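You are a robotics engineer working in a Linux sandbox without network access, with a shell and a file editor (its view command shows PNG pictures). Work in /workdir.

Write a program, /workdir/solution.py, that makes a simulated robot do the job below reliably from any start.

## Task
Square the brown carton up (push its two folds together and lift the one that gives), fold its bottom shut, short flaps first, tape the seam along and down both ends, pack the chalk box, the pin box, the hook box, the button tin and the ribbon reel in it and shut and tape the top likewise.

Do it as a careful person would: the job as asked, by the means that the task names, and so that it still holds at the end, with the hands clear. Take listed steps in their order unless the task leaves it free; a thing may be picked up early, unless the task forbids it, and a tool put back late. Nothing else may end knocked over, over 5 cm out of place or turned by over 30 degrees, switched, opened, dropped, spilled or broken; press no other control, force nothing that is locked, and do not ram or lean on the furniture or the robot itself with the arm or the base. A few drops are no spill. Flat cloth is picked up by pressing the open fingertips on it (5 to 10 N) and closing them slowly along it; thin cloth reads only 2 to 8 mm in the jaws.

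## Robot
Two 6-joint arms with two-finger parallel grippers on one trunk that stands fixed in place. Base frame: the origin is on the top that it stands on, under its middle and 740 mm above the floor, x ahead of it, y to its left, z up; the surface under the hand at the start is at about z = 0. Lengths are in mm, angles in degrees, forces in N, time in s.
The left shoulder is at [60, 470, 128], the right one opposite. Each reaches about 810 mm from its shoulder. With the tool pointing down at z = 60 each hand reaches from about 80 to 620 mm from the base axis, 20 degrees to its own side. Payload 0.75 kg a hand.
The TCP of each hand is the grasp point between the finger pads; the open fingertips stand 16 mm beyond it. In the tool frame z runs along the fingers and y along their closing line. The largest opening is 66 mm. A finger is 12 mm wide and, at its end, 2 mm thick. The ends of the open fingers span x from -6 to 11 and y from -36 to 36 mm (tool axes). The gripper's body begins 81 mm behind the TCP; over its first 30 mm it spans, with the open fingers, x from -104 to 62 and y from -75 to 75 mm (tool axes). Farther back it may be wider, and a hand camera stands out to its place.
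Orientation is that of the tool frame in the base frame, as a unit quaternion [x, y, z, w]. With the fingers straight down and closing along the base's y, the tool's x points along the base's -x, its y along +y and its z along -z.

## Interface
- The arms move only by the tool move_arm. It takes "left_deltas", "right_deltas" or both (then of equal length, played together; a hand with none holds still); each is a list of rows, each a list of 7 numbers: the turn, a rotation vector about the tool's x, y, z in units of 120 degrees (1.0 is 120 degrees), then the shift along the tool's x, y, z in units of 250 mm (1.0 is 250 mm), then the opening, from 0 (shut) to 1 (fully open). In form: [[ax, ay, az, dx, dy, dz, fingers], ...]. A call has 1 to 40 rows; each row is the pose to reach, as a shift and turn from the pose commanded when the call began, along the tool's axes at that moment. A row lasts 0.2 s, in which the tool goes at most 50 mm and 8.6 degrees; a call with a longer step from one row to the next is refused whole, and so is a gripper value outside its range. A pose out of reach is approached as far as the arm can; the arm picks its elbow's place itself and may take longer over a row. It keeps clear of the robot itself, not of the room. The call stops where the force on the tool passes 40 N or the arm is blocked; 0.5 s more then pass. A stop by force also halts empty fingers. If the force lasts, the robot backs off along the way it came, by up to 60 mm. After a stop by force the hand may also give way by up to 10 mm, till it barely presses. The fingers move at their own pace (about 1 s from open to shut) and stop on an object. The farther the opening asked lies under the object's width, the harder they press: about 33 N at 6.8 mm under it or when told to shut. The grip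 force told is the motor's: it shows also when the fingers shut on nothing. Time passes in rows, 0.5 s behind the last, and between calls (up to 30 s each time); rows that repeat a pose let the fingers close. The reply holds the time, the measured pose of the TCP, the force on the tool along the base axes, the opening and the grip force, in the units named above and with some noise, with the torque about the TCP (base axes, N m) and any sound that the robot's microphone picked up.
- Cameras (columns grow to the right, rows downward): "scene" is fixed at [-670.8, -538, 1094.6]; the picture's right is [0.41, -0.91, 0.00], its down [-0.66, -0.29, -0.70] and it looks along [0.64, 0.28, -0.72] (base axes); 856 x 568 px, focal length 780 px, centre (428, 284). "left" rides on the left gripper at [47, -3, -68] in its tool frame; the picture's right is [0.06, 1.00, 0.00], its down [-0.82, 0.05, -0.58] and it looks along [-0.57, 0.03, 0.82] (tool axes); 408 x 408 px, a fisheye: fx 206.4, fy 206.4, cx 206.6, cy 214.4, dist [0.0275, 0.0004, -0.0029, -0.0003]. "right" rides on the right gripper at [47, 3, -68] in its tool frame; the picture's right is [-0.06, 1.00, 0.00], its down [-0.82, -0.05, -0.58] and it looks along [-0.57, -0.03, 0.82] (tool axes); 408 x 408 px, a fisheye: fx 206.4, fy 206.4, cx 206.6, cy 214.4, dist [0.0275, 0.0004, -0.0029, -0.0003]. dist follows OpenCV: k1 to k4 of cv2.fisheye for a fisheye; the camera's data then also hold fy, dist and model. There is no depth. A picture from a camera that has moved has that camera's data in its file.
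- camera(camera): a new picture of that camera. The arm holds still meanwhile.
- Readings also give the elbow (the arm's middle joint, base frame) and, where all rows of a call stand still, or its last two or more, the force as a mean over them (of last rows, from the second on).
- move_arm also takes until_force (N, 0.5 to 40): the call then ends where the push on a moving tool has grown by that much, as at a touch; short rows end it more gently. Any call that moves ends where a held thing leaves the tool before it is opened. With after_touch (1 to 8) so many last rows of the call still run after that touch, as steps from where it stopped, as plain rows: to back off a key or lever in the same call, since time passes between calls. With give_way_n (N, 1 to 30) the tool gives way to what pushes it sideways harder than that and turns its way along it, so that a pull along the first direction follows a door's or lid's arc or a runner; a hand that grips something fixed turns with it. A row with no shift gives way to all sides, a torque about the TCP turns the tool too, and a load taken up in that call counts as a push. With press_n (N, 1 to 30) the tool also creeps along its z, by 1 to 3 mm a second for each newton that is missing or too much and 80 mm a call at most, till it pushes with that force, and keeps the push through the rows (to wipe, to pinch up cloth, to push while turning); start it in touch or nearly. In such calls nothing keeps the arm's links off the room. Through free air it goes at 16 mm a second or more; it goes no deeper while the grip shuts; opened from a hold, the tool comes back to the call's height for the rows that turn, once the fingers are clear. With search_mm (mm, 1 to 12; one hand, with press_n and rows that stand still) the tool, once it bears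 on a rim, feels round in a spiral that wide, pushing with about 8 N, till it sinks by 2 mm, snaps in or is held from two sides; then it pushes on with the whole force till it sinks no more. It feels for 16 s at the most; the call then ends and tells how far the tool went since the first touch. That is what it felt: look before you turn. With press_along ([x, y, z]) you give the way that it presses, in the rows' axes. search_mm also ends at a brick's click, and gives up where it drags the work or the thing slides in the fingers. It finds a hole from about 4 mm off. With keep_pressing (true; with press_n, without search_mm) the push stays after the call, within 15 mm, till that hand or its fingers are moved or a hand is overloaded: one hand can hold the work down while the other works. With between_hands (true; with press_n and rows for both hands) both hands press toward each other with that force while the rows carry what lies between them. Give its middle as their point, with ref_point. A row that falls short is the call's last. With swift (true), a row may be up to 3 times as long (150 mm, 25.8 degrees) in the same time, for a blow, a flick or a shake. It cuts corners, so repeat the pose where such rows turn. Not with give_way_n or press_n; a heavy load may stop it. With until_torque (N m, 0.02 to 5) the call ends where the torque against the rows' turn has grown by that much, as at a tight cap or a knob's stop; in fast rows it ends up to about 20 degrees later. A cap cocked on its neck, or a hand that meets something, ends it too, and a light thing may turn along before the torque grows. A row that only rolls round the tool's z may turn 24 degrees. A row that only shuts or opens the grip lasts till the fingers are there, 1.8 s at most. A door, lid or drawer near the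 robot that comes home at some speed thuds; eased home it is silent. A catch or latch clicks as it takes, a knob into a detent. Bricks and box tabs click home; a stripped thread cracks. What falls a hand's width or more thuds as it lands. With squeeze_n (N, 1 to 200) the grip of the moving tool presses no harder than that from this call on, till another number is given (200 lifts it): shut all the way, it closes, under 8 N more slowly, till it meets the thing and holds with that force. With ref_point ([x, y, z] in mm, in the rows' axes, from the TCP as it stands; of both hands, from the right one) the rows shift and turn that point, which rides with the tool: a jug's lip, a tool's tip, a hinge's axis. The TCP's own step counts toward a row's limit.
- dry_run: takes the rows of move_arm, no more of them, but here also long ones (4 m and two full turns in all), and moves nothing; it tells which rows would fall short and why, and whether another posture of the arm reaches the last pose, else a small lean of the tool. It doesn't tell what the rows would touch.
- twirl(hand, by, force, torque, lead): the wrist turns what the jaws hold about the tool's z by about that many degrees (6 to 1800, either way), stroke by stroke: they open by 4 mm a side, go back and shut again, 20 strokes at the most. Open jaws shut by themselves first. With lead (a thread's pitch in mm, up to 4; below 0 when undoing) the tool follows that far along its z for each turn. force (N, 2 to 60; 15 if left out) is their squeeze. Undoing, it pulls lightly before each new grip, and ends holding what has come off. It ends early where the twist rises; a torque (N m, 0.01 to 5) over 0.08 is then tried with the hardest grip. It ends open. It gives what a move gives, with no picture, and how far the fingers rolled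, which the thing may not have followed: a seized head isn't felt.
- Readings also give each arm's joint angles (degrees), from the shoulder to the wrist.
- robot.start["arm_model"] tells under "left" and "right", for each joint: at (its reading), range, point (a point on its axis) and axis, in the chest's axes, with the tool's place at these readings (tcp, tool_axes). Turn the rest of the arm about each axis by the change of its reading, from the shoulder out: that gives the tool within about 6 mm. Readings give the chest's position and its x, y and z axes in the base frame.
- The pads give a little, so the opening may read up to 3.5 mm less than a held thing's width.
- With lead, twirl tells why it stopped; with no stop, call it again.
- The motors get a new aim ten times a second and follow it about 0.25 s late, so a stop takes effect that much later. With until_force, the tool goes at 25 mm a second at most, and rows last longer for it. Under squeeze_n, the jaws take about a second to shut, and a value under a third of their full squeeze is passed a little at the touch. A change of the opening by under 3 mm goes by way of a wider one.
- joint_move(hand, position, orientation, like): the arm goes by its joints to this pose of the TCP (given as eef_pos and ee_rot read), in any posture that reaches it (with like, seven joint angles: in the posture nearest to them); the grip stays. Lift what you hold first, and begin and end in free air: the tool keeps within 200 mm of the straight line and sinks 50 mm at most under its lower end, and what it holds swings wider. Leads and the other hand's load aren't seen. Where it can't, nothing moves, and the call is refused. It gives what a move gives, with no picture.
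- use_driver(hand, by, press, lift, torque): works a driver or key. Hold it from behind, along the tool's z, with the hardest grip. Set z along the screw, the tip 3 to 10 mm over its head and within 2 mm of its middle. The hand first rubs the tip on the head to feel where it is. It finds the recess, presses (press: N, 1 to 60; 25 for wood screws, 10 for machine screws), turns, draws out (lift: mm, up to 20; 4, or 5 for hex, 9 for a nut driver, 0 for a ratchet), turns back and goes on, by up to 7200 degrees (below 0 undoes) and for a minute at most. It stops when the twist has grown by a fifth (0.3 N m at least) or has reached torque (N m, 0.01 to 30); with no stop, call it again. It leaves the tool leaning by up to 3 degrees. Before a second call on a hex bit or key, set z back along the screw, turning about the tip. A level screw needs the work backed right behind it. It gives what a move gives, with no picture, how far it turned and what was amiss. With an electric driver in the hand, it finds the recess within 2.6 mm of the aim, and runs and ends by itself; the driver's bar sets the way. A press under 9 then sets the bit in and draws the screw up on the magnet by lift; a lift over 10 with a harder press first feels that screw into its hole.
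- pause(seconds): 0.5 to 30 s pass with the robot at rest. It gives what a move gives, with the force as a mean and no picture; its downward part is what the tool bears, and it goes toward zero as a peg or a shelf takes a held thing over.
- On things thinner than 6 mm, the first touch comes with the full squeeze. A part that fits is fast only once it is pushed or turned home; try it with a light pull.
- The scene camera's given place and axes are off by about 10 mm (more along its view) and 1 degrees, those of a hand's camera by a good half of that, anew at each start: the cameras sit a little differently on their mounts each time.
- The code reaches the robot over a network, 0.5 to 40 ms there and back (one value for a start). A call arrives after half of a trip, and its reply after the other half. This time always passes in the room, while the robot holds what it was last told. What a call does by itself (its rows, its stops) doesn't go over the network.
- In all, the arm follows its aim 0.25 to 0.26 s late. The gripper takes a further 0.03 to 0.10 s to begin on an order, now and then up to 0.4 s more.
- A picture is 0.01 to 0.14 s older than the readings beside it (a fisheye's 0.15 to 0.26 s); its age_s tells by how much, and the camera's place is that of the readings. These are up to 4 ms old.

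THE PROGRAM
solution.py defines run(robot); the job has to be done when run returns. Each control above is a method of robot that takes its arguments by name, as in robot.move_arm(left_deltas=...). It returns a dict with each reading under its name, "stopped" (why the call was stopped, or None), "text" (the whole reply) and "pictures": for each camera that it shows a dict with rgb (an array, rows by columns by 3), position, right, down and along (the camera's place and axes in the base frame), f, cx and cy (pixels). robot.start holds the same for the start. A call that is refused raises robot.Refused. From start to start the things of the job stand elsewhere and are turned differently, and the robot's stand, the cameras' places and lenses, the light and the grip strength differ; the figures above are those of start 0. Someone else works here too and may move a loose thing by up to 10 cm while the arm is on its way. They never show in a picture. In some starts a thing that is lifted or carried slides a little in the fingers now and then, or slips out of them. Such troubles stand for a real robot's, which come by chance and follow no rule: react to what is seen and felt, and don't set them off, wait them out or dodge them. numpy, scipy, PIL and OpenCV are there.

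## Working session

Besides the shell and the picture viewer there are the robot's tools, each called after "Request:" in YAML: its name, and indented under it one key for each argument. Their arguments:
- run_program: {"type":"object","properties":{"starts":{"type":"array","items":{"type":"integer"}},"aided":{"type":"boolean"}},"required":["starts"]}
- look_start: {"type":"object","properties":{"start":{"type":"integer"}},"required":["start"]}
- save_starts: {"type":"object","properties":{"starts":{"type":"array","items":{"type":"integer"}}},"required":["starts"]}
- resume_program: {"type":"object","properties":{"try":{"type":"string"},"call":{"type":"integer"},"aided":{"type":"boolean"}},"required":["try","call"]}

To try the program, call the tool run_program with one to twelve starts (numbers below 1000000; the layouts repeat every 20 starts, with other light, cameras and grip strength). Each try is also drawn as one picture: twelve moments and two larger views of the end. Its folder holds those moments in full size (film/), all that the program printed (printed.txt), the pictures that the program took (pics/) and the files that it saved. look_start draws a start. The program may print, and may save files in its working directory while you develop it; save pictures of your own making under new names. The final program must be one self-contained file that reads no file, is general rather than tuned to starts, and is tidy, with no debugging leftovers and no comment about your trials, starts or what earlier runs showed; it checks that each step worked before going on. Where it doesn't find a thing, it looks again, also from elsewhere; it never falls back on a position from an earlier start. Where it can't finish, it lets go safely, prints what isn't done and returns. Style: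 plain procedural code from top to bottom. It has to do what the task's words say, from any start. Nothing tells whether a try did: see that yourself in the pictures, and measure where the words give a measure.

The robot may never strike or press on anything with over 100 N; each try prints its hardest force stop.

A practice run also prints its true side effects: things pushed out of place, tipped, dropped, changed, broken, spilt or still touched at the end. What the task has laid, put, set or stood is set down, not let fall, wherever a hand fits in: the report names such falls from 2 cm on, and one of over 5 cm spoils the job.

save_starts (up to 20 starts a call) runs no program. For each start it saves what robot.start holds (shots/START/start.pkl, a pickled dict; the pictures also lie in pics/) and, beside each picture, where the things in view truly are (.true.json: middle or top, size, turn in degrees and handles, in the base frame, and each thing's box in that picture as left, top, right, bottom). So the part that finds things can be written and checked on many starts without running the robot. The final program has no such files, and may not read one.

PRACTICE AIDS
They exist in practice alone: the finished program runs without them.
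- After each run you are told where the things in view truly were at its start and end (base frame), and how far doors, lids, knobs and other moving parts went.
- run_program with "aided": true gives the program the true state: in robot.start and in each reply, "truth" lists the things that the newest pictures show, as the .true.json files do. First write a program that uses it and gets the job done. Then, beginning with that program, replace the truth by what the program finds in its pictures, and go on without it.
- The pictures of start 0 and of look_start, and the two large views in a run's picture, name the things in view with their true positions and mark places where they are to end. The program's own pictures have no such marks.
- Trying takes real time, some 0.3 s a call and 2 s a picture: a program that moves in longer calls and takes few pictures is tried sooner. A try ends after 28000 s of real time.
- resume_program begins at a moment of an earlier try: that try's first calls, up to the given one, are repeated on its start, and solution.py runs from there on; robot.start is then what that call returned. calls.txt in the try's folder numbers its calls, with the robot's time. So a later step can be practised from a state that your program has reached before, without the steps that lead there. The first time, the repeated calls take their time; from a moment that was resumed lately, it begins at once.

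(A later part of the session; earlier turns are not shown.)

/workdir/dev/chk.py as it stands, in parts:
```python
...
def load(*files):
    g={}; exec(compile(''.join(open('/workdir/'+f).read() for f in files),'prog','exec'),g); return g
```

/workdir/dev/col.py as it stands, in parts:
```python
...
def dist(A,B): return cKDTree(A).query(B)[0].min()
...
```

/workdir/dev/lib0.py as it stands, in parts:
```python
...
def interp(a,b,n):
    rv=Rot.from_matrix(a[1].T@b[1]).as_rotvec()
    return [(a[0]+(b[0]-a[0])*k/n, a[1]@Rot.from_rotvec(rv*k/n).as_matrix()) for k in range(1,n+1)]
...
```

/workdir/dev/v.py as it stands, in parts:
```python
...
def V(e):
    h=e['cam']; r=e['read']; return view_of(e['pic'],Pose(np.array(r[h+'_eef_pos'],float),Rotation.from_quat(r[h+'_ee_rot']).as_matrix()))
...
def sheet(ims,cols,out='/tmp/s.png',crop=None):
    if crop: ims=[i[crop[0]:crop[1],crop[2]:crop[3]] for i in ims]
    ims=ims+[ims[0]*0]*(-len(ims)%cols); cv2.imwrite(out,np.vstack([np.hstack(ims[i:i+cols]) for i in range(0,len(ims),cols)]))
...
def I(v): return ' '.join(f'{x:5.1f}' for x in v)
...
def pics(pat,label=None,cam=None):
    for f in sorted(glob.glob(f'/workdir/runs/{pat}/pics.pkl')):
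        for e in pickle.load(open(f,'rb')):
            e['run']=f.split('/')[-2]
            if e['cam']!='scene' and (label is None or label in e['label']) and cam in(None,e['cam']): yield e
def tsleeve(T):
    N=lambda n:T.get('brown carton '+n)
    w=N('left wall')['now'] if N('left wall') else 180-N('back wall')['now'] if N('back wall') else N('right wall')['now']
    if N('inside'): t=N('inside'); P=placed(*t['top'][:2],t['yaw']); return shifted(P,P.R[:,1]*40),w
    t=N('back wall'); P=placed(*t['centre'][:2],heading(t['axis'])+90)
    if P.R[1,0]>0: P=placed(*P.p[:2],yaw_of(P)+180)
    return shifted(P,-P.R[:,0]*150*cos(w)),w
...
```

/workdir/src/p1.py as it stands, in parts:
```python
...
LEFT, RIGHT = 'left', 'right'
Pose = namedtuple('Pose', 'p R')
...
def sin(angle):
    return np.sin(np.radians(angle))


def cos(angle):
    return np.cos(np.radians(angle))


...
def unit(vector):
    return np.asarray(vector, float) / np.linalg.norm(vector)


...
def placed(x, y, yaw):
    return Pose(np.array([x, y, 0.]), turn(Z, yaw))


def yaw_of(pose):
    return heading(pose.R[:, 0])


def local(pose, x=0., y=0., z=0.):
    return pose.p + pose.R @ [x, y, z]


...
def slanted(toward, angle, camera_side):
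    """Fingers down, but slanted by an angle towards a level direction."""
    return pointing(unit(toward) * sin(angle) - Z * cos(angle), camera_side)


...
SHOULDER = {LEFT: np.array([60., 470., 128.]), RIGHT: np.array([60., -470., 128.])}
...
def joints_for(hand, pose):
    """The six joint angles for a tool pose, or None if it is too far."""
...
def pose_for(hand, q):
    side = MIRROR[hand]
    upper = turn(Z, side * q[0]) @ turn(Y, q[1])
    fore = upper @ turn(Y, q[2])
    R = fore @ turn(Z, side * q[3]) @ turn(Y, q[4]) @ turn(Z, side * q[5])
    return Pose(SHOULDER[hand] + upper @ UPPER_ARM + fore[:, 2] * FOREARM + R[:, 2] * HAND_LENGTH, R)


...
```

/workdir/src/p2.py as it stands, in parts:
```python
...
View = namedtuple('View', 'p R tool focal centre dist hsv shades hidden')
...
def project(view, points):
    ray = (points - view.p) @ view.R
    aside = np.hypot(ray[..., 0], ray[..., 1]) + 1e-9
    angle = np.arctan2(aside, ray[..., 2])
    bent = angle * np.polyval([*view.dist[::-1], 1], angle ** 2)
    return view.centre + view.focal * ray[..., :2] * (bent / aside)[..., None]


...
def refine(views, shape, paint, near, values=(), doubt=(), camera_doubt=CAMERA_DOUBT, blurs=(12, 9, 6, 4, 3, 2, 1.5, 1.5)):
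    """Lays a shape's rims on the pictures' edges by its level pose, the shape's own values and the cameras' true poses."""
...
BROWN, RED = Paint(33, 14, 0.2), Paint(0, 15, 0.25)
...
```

View /tmp/s.png

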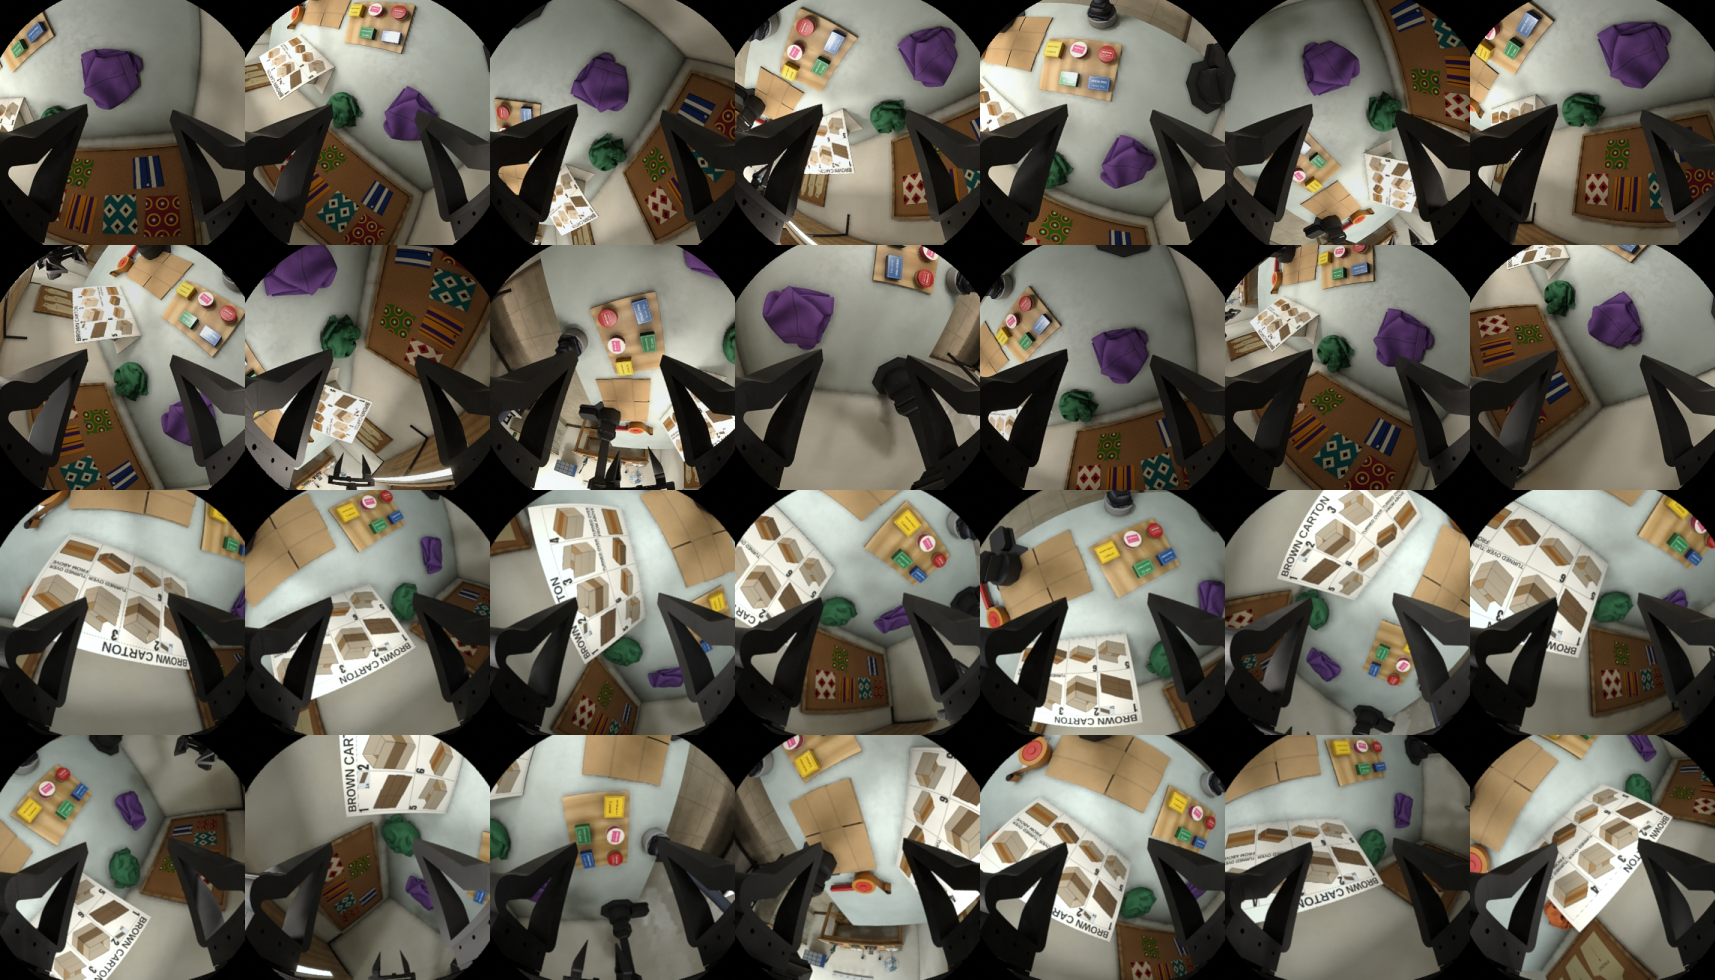

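```bash
cd /workdir; cat > dev/cal.py <<'EOF'
import sys; sys.path.insert(0,'/workdir/dev')
from v import *
import itertools
def rays_of(view,pixels):
    flat=(pixels-view.centre)/view.focal; bent=np.linalg.norm(flat,axis=1)+1e-9
    angles=np.linspace(0,1.6,400); angle=np.interp(bent,angles*np.polyval([*view.dist[::-1],1],angles**2),angles)
    return np.column_stack([flat*(np.sin(angle)/bent)[:,None],np.cos(angle)])
def features(e,view,up=2):
    grey=cv2.cvtColor(e['pic']['rgb'],cv2.COLOR_RGB2GRAY)
    grey=(255*(grey/255.)**0.6).astype(np.uint8)
    mask=(cv2.dilate(view.hidden,np.ones((7,7)))==0).astype(np.uint8)
    k,d=cv2.SIFT_create(900,contrastThreshold=0.02,enable_precise_upscale=True).detectAndCompute(grey,mask)
    d=np.sqrt(d/d.sum(1,keepdims=True))
    return np.array([p.pt for p in k]),d
def tips_px(view):
    tips = np.array([local(view.tool, 6, side * 33, 16) for side in (-1, 1)])
    expected = project(view, tips)
    wedge = np.ones((48, 48), np.float32)
    cv2.fillPoly(wedge, [np.array([[32, 12], [33, 32], [27, 47], [0, 47], [0, 28]])], 0)
    found = []
    for (column, row), template, corner in zip(np.round(expected).astype(int), (wedge, wedge[:, ::-1].copy()), (32, 15)):
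        window = np.clip(view.hsv[row - 42:row + 66, column - corner - 30:column - corner + 78, 2], 45, 110)
        _, likeness, _, place = cv2.minMaxLoc(cv2.matchTemplate(window, template, cv2.TM_CCOEFF_NORMED))
        if likeness < 0.8: return None
        found.append(np.add(place, [column - 30, row - 30]))
    return np.array(found)
def gather(run):
    E=list(pics(run,'cal')); D=[]
    for e in E:
        v=V(e); px,d=features(e,v); h=e['cam']
        D.append(SimpleNamespace(h=h,v=v._replace(hsv=None,shades=None,hidden=None),px=px,d=d,rays=rays_of(v,px),q=joints_for(h,v.tool),tips=tips_px(v),
              mount=Pose(v.tool.R.T@(v.p-v.tool.p),v.tool.R.T@v.R)))
    M=[]
    for i,j in itertools.combinations(range(len(D)),2):
        a,b=D[i],D[j]; ra,rb=a.rays@a.v.R.T,b.rays@b.v.R.T; t=unit(b.v.p-a.v.p)
        ca=np.cross(t,ra); ca/=np.linalg.norm(ca,axis=1,keepdims=True)
        ok=(np.abs(ca@rb.T)<0.2)&((ra@t)[:,None]>(rb@t)[None]-0.2)&(ra@rb.T>0)
        S=np.where(ok,a.d@b.d.T,0); best=S.argmax(1); top=np.sort(S,1)[:,-2:]; dist=np.sqrt(np.maximum(2-2*top,1e-9))
        good=(dist[:,1]<0.75*dist[:,0])&(S.argmax(0)[best]==np.arange(len(best)))&(dist[:,1]<0.45)
        M+=[(i,j,k,best[k]) for k in np.flatnonzero(good)]
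    for d in D: d.d=None
    return D,np.array(M)
if __name__=='__main__':
    for s in (7,0,23,32,38,45):
        t=time.time(); D,M=gather(f'056_start{s}'); print(s,len(D),np.mean([len(d.px) for d in D]),len(M),sum(D[m[0]].h!=D[m[1]].h for m in M),time.time()-t)
        pickle.dump(([dict(vars(d),v=tuple(d.v._replace(tool=tuple(d.v.tool))),mount=tuple(d.mount)) for d in D],M),open(f'/tmp/cal{s}.pkl','wb'))
EOF
python3 dev/cal.py
cat > dev/cal2.py <<'EOF'
from cal import *
def get(s):
    D,M=pickle.load(open(f'/tmp/cal{s}.pkl','rb')); D=[SimpleNamespace(**d) for d in D]
    for d in D: d.v=View(*d.v); d.v=d.v._replace(tool=Pose(*d.v.tool)); d.mount=Pose(*d.mount)
    return D,M
SIG=np.array([1,1,1,2,2,2.2, .6,.6,.6, 5,5,5])
TIP=np.array([7.5,33,18])
def cam(d,x):
    P=pose_for(d.h,d.q+x[:6]); return P.p+P.R@(d.mount.p+x[9:12]), P.R@Rotation.from_rotvec(np.radians(x[6:9])).as_matrix()@d.mount.R
def solve(D,M,use=None,tipw=1,perview=0,sig=SIG,x0=None):
    if use is not None: M=M[np.isin(M[:,0]//2,use)&np.isin(M[:,1]//2,use)]
    A=np.array([D[i].rays[k] for i,j,k,l in M]); B=np.array([D[j].rays[l] for i,j,k,l in M])
    tips={h:np.median([d.tips for d in D if d.h==h and d.tips is not None],axis=0) for h in SHOULDER}
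    n=len(D)*6*(perview>0)
    def res(z):
        x=z[:24].reshape(2,12)*sig; C=[cam(d,x[int(d.h==RIGHT)]+(np.r_[z[24+6*i:30+6*i]*perview,np.zeros(6)] if n else 0)) for i,d in enumerate(D)]
        p=np.array([c[0] for c in C]); R=np.array([c[1] for c in C])
        a=np.einsum('nij,nj->ni',R[M[:,0]],A); b=np.einsum('nij,nj->ni',R[M[:,1]],B); t=p[M[:,1]]-p[M[:,0]]
        ta,tb=np.cross(t,a),np.cross(t,b); r=206*(ta*b).sum(1)/np.sqrt((ta**2).sum(1)+(tb**2).sum(1))
        T=[]
        for d in D[:2]:
            xx=x[int(d.h==RIGHT)]; v=d.v._replace(p=d.mount.p+xx[9:12],R=Rotation.from_rotvec(np.radians(xx[6:9])).as_matrix()@d.mount.R)
            T.append((project(v,TIP*[[1,-1,1],[1,1,1]])-tips[d.h]).ravel())
        return r,np.concatenate(T)
    z=np.zeros(24+n)
    if x0 is not None: z[:24]=(x0/sig).ravel()
    for c in ((20,12,8,5,3,2,1.5,1,0.7,0.7,0.7) if x0 is None else (1.5,1,0.7,0.7)):
        r,T=res(z); J=[res(z+dz) for dz in np.eye(len(z))*1e-3]; Jr=np.array([j[0]-r for j in J]).T*1e3; Jt=np.array([j[1]-T for j in J]).T*1e3
        dz=np.zeros(len(z))
        for _ in range(6):
            w=1/(1+((r+Jr@dz)/c)**2)**2/c**2*0.3
            H=Jr.T*w@Jr+tipw*Jt.T@Jt+np.eye(len(z)); dz=-np.linalg.solve(H,Jr.T*w@r+tipw*Jt.T@T+z)
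        z+=dz
    r,T=res(z); return SimpleNamespace(x=z[:24].reshape(2,12)*sig,r=r,T=T,sd=np.sqrt(np.diag(np.linalg.inv(H)))[:24].reshape(2,12)*sig,M=M,pv=z[24:].reshape(-1,6)*perview)
def show(o):
    for k in (0,1): print('   ',I(o.x[k]),'  tips',I(o.T[4*k:4*k+4]))
    print('    inl',(np.abs(o.r)<1).mean().round(2),'med',np.median(np.abs(o.r)).round(2))
if __name__=='__main__':
    for s in (7,0,23,32,38,45):
        D,M=get(s); t=time.time(); o=solve(D,M,tipw=0); print(s,round(time.time()-t,1)); show(o)
    print(I(o.sd[0]))
EOF
cd dev; python3 cal2.py
```

```text
7 32 499.8125 15360 1649 9.600882530212402
0 28 529.0357142857143 18811 2963 7.071415424346924
23 28 540.2142857142857 16958 2229 5.7281410694122314
32 28 518.7142857142857 15709 1813 8.009293794631958
38 28 484.0357142857143 14463 1866 7.757340669631958
45 28 543.0714285714286 16903 2192 7.724438667297363
7 4.0
      0.4  -0.2   0.1   1.2  -1.9   1.9  -0.3  -0.2  -0.1   2.5  -1.0  -7.4   tips  -0.9   1.0  -1.9   1.4
     -0.1   0.4  -0.3  -2.2   2.2   0.1   0.8   0.1   0.1  -3.2  -2.2   0.0   tips   0.6  -0.6  -1.3   1.8
    inl 0.79 med 0.26
0 5.2
     -0.7   0.0  -0.1   3.7  -2.3   2.0  -0.0   0.3  -0.1  -1.3  -3.9  -0.3   tips  -0.9   2.7  -2.3   1.4
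     -1.3  -0.1   0.0   1.6   0.8   1.6   0.2   0.3   0.1  -0.8  -2.0  -4.3   tips  -2.2  -1.3  -4.6   0.5
    inl 0.83 med 0.23
23 4.2
      0.7   0.2  -0.5  -3.5   0.9   0.5  -0.0   0.7  -0.1  -6.3   8.6   4.4   tips   1.4   0.2   0.2  -0.7
     -0.5  -0.2  -0.4   2.5  -0.3   0.8  -0.3  -0.3   0.0  -7.0  -1.6   0.4   tips   1.8   1.5   0.1   2.5
    inl 0.81 med 0.24
32 3.5
      0.2   0.4  -0.3  -2.6   0.7  -0.9  -0.4   0.2   0.1   1.2  -2.1   5.6   tips  -1.0   3.6  -1.4   1.7
      0.8   0.2  -0.1  -0.2  -2.2   2.7  -0.1  -0.1   0.1  -1.3   2.3   3.1   tips  -1.8  -0.6  -3.3   1.3
    inl 0.82 med 0.26
38 3.9
      0.1   0.4  -0.2  -1.0   1.0  -1.6   0.1  -0.3   0.1   0.9  -1.1  -2.9   tips   0.4   0.1  -0.6  -1.5
     -0.2   0.5  -0.5   1.3   0.2  -0.7  -0.2  -0.6  -0.0   0.2  -0.8 -19.0   tips   2.7  -0.0  -0.4   2.4
    inl 0.81 med 0.25
45 3.4
     -0.4   0.1  -0.1   2.2  -0.7   2.8  -0.1   0.0  -0.2  -0.2   2.9  -2.3   tips   3.0   0.3   0.2   1.5
     -1.3  -0.1   0.1   3.2   0.2  -0.2   0.0  -0.3  -0.0   6.3   7.4  -8.2   tips   1.8   1.8  -2.8   2.3
    inl 0.79 med 0.3
  0.0   0.1   0.1   0.0   0.0   0.6   0.0   0.0   0.6   0.3   0.5   0.3
```

```bash
cd /workdir/dev; cat > cal3.py <<'EOF'
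from cal2 import *
def tview(e,x):
    v=V(e); h=e['cam']; d=SimpleNamespace(h=h,q=joints_for(h,v.tool),mount=Pose(v.tool.R.T@(v.p-v.tool.p),v.tool.R.T@v.R))
    xx=x[int(h==RIGHT)]; p,R=cam(d,xx); return v._replace(p=p,R=R,tool=pose_for(h,d.q+xx[:6]))
def evaluate(s,x,idx=(8,9,18,19,15,2,3)):
    E=list(pics(f'056_start{s}')); T={}
    for e in E: T.update(e['truth'])
    b=T['trimmings board']; B=placed(*b['centre'][:2],b['yaw']); S,w=tsleeve(T)
    out=[]
    for i in idx:
        v=tview(E[i],x); f=refine([v],board_shape,BROWN,B,camera_doubt=[0.01]*6,blurs=(6,4,3,2,1.5,1.5))
        out.append(f"{i}{E[i]['cam'][0]} {I(f.pose.p[:2]-B.p[:2])} {yaw_of(f.pose)-yaw_of(B):.1f} m{f.match:.1f}")
    print('   ',' | '.join(out))
if __name__=='__main__':
    for s in (7,0,23,32,38,45):
        D,M=get(s); o=solve(D,M,tipw=0); print(s); evaluate(s,o.x)
        if s in (7,38):
            o2=solve(D,M,tipw=0,perview=0.3,x0=o.x); show(o2); print('   pv',I(o2.pv.std(0)))
EOF
python3 cal3.py
```

```text
7
    8l   1.6  -3.4 -0.9 m0.8 | 9r   1.2  -3.0 -0.9 m0.9 | 18l   1.5  -3.1 -0.9 m0.8 | 19r   2.5  -2.1 -0.8 m0.8 | 15r   2.2  -1.8 -0.9 m0.8 | 2l   1.4  -2.7 -0.9 m0.8 | 3r   2.7  -2.0 -0.9 m0.8
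      0.2  -0.3   0.0   1.4  -1.8   2.0  -0.3  -0.1  -0.1   1.8  -1.2  -6.5   tips  -1.1   0.7  -0.7   1.2
      0.0   0.4  -0.2  -2.4   2.1   0.1   0.7   0.1   0.0  -3.3  -2.1   0.3   tips  -0.0  -0.5  -1.5   1.9
    inl 0.79 med 0.23
   pv   0.0   0.0   0.0   0.0   0.0   0.0
0
    8l   4.1  -2.5 -0.5 m0.9 | 9r   4.5  -0.3 -1.0 m0.9 | 18l   4.1  -2.3 -0.5 m0.8 | 19r   4.2   0.1 -0.9 m0.9 | 15r   4.7  -0.7 -0.8 m0.9 | 2l   4.6  -3.6 -0.4 m0.9 | 3r   3.1  -0.1 -0.6 m0.7
23
    8l   0.4   1.8 -0.1 m0.9 | 9r   1.2   1.4 -0.2 m0.9 | 18l   0.6   1.2 -0.2 m0.9 | 19r   1.5   1.6 -0.2 m0.8 | 15r   1.2   1.5 -0.2 m0.9 | 2l   1.3   1.6 -0.3 m0.8 | 3r   1.4   1.2 0.2 m0.9
32
    8l   1.6   5.2 0.6 m0.8 | 9r   1.3  -0.0 0.4 m0.7 | 18l   1.7   4.2 0.6 m0.8 | 19r   2.4  -1.6 0.6 m0.6 | 15r   0.6  -1.0 0.6 m0.7 | 2l   1.4   4.5 0.7 m0.9 | 3r   1.5   3.9 0.8 m0.7
38
    8l  -1.6   0.3 0.6 m0.9 | 9r  -1.0  -1.6 0.9 m0.9 | 18l  -1.4  -1.1 0.6 m0.8 | 19r  -2.5   0.5 0.5 m0.7 | 15r  -1.8   1.2 0.2 m0.7 | 2l  -1.6  -2.2 0.8 m0.7 | 3r  -1.3  -0.4 0.3 m0.6
      0.1   0.2   0.0  -1.0   0.9  -1.6   0.1  -0.2   0.1   0.3  -0.9  -2.1   tips  -0.5  -0.2  -0.2  -1.7
     -0.2   0.3  -0.3   1.3   0.1  -0.8  -0.2  -0.5  -0.0  -0.1  -0.7 -18.1   tips   2.0   0.3  -0.1   2.7
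    inl 0.81 med 0.21
   pv   0.0   0.0   0.0   0.1   0.0   0.0
45
    8l   0.6  -6.0 -0.1 m0.7 | 9r   0.4   0.9 -0.0 m0.9 | 18l   0.4  -4.2 -0.4 m0.8 | 19r   1.5   0.9 -0.1 m0.9 | 15r   0.7   0.3 0.1 m0.9 | 2l   0.4  -3.8 -0.1 m0.6 | 3r   0.7   1.3 -0.1 m0.7
```

```bash
cd /workdir; cd dev; cat > /tmp/a.py <<'EOF'
import sys; sys.path.insert(0,'/workdir/dev')
from cal3 import *
G=[np.r_[joints_for(h,Pose(np.array([200,s*60,100.]),slanted(Y*-s,t,Y*s)))] for h,s in((LEFT,1),(RIGHT,-1)) for t in (0,40)]
def tcp(x): return np.array([pose_for(h,q+x[k,:6]).p for q,h,k in zip(G,(LEFT,LEFT,RIGHT,RIGHT),(0,0,1,1))])
sets=[(1,2,3,4,5,7,8,9,10,12),(1,2,4,5,7,8,9,12),(0,2,3,4,5,7,9,13),(1,2,4,5,7,9)]
for s in (7,0,23,32,38,45):
    D,M=get(s); o=solve(D,M,tipw=0); out=[]
    for u in sets:
        p=solve(D,M,u,tipw=0); e=tcp(p.x)-tcp(o.x); out.append(f"{len(p.M)} {np.linalg.norm(e,axis=1).max():.1f} rel {np.linalg.norm(e[0]-e[2]):.1f}")
    print(s,' | '.join(out))
ims=[]
for e in list(pics('056_start7','see_board'))+list(pics('055_start0','see_board'))+list(pics('056_start*','cal'))[9::28][:4]:
    ims.append(cv2.resize(e['pic']['rgb'][:200,70:340,::-1],None,fx=2,fy=2,interpolation=cv2.INTER_CUBIC))
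sheet(ims,3)
EOF
python3 /tmp/a.py
```

```text
7 7353 0.3 rel 0.4 | 5283 0.5 rel 0.6 | 4112 1.2 rel 1.6 | 2980 2.1 rel 2.4
0 9461 1.1 rel 0.4 | 6890 0.9 rel 0.4 | 5760 0.8 rel 0.3 | 3758 2.4 rel 2.7
23 8682 0.5 rel 0.5 | 6281 1.9 rel 1.8 | 5055 0.9 rel 0.8 | 3342 1.2 rel 0.7
32 7697 0.9 rel 0.6 | 5661 1.3 rel 0.9 | 4502 1.5 rel 1.7 | 3061 1.2 rel 1.5
38 6903 0.4 rel 0.3 | 4966 1.3 rel 0.8 | 3983 1.8 rel 2.1 | 2524 1.8 rel 1.2
45 8082 0.8 rel 0.4 | 5890 1.9 rel 1.8 | 4739 1.5 rel 1.0 | 3017 3.5 rel 2.1
```

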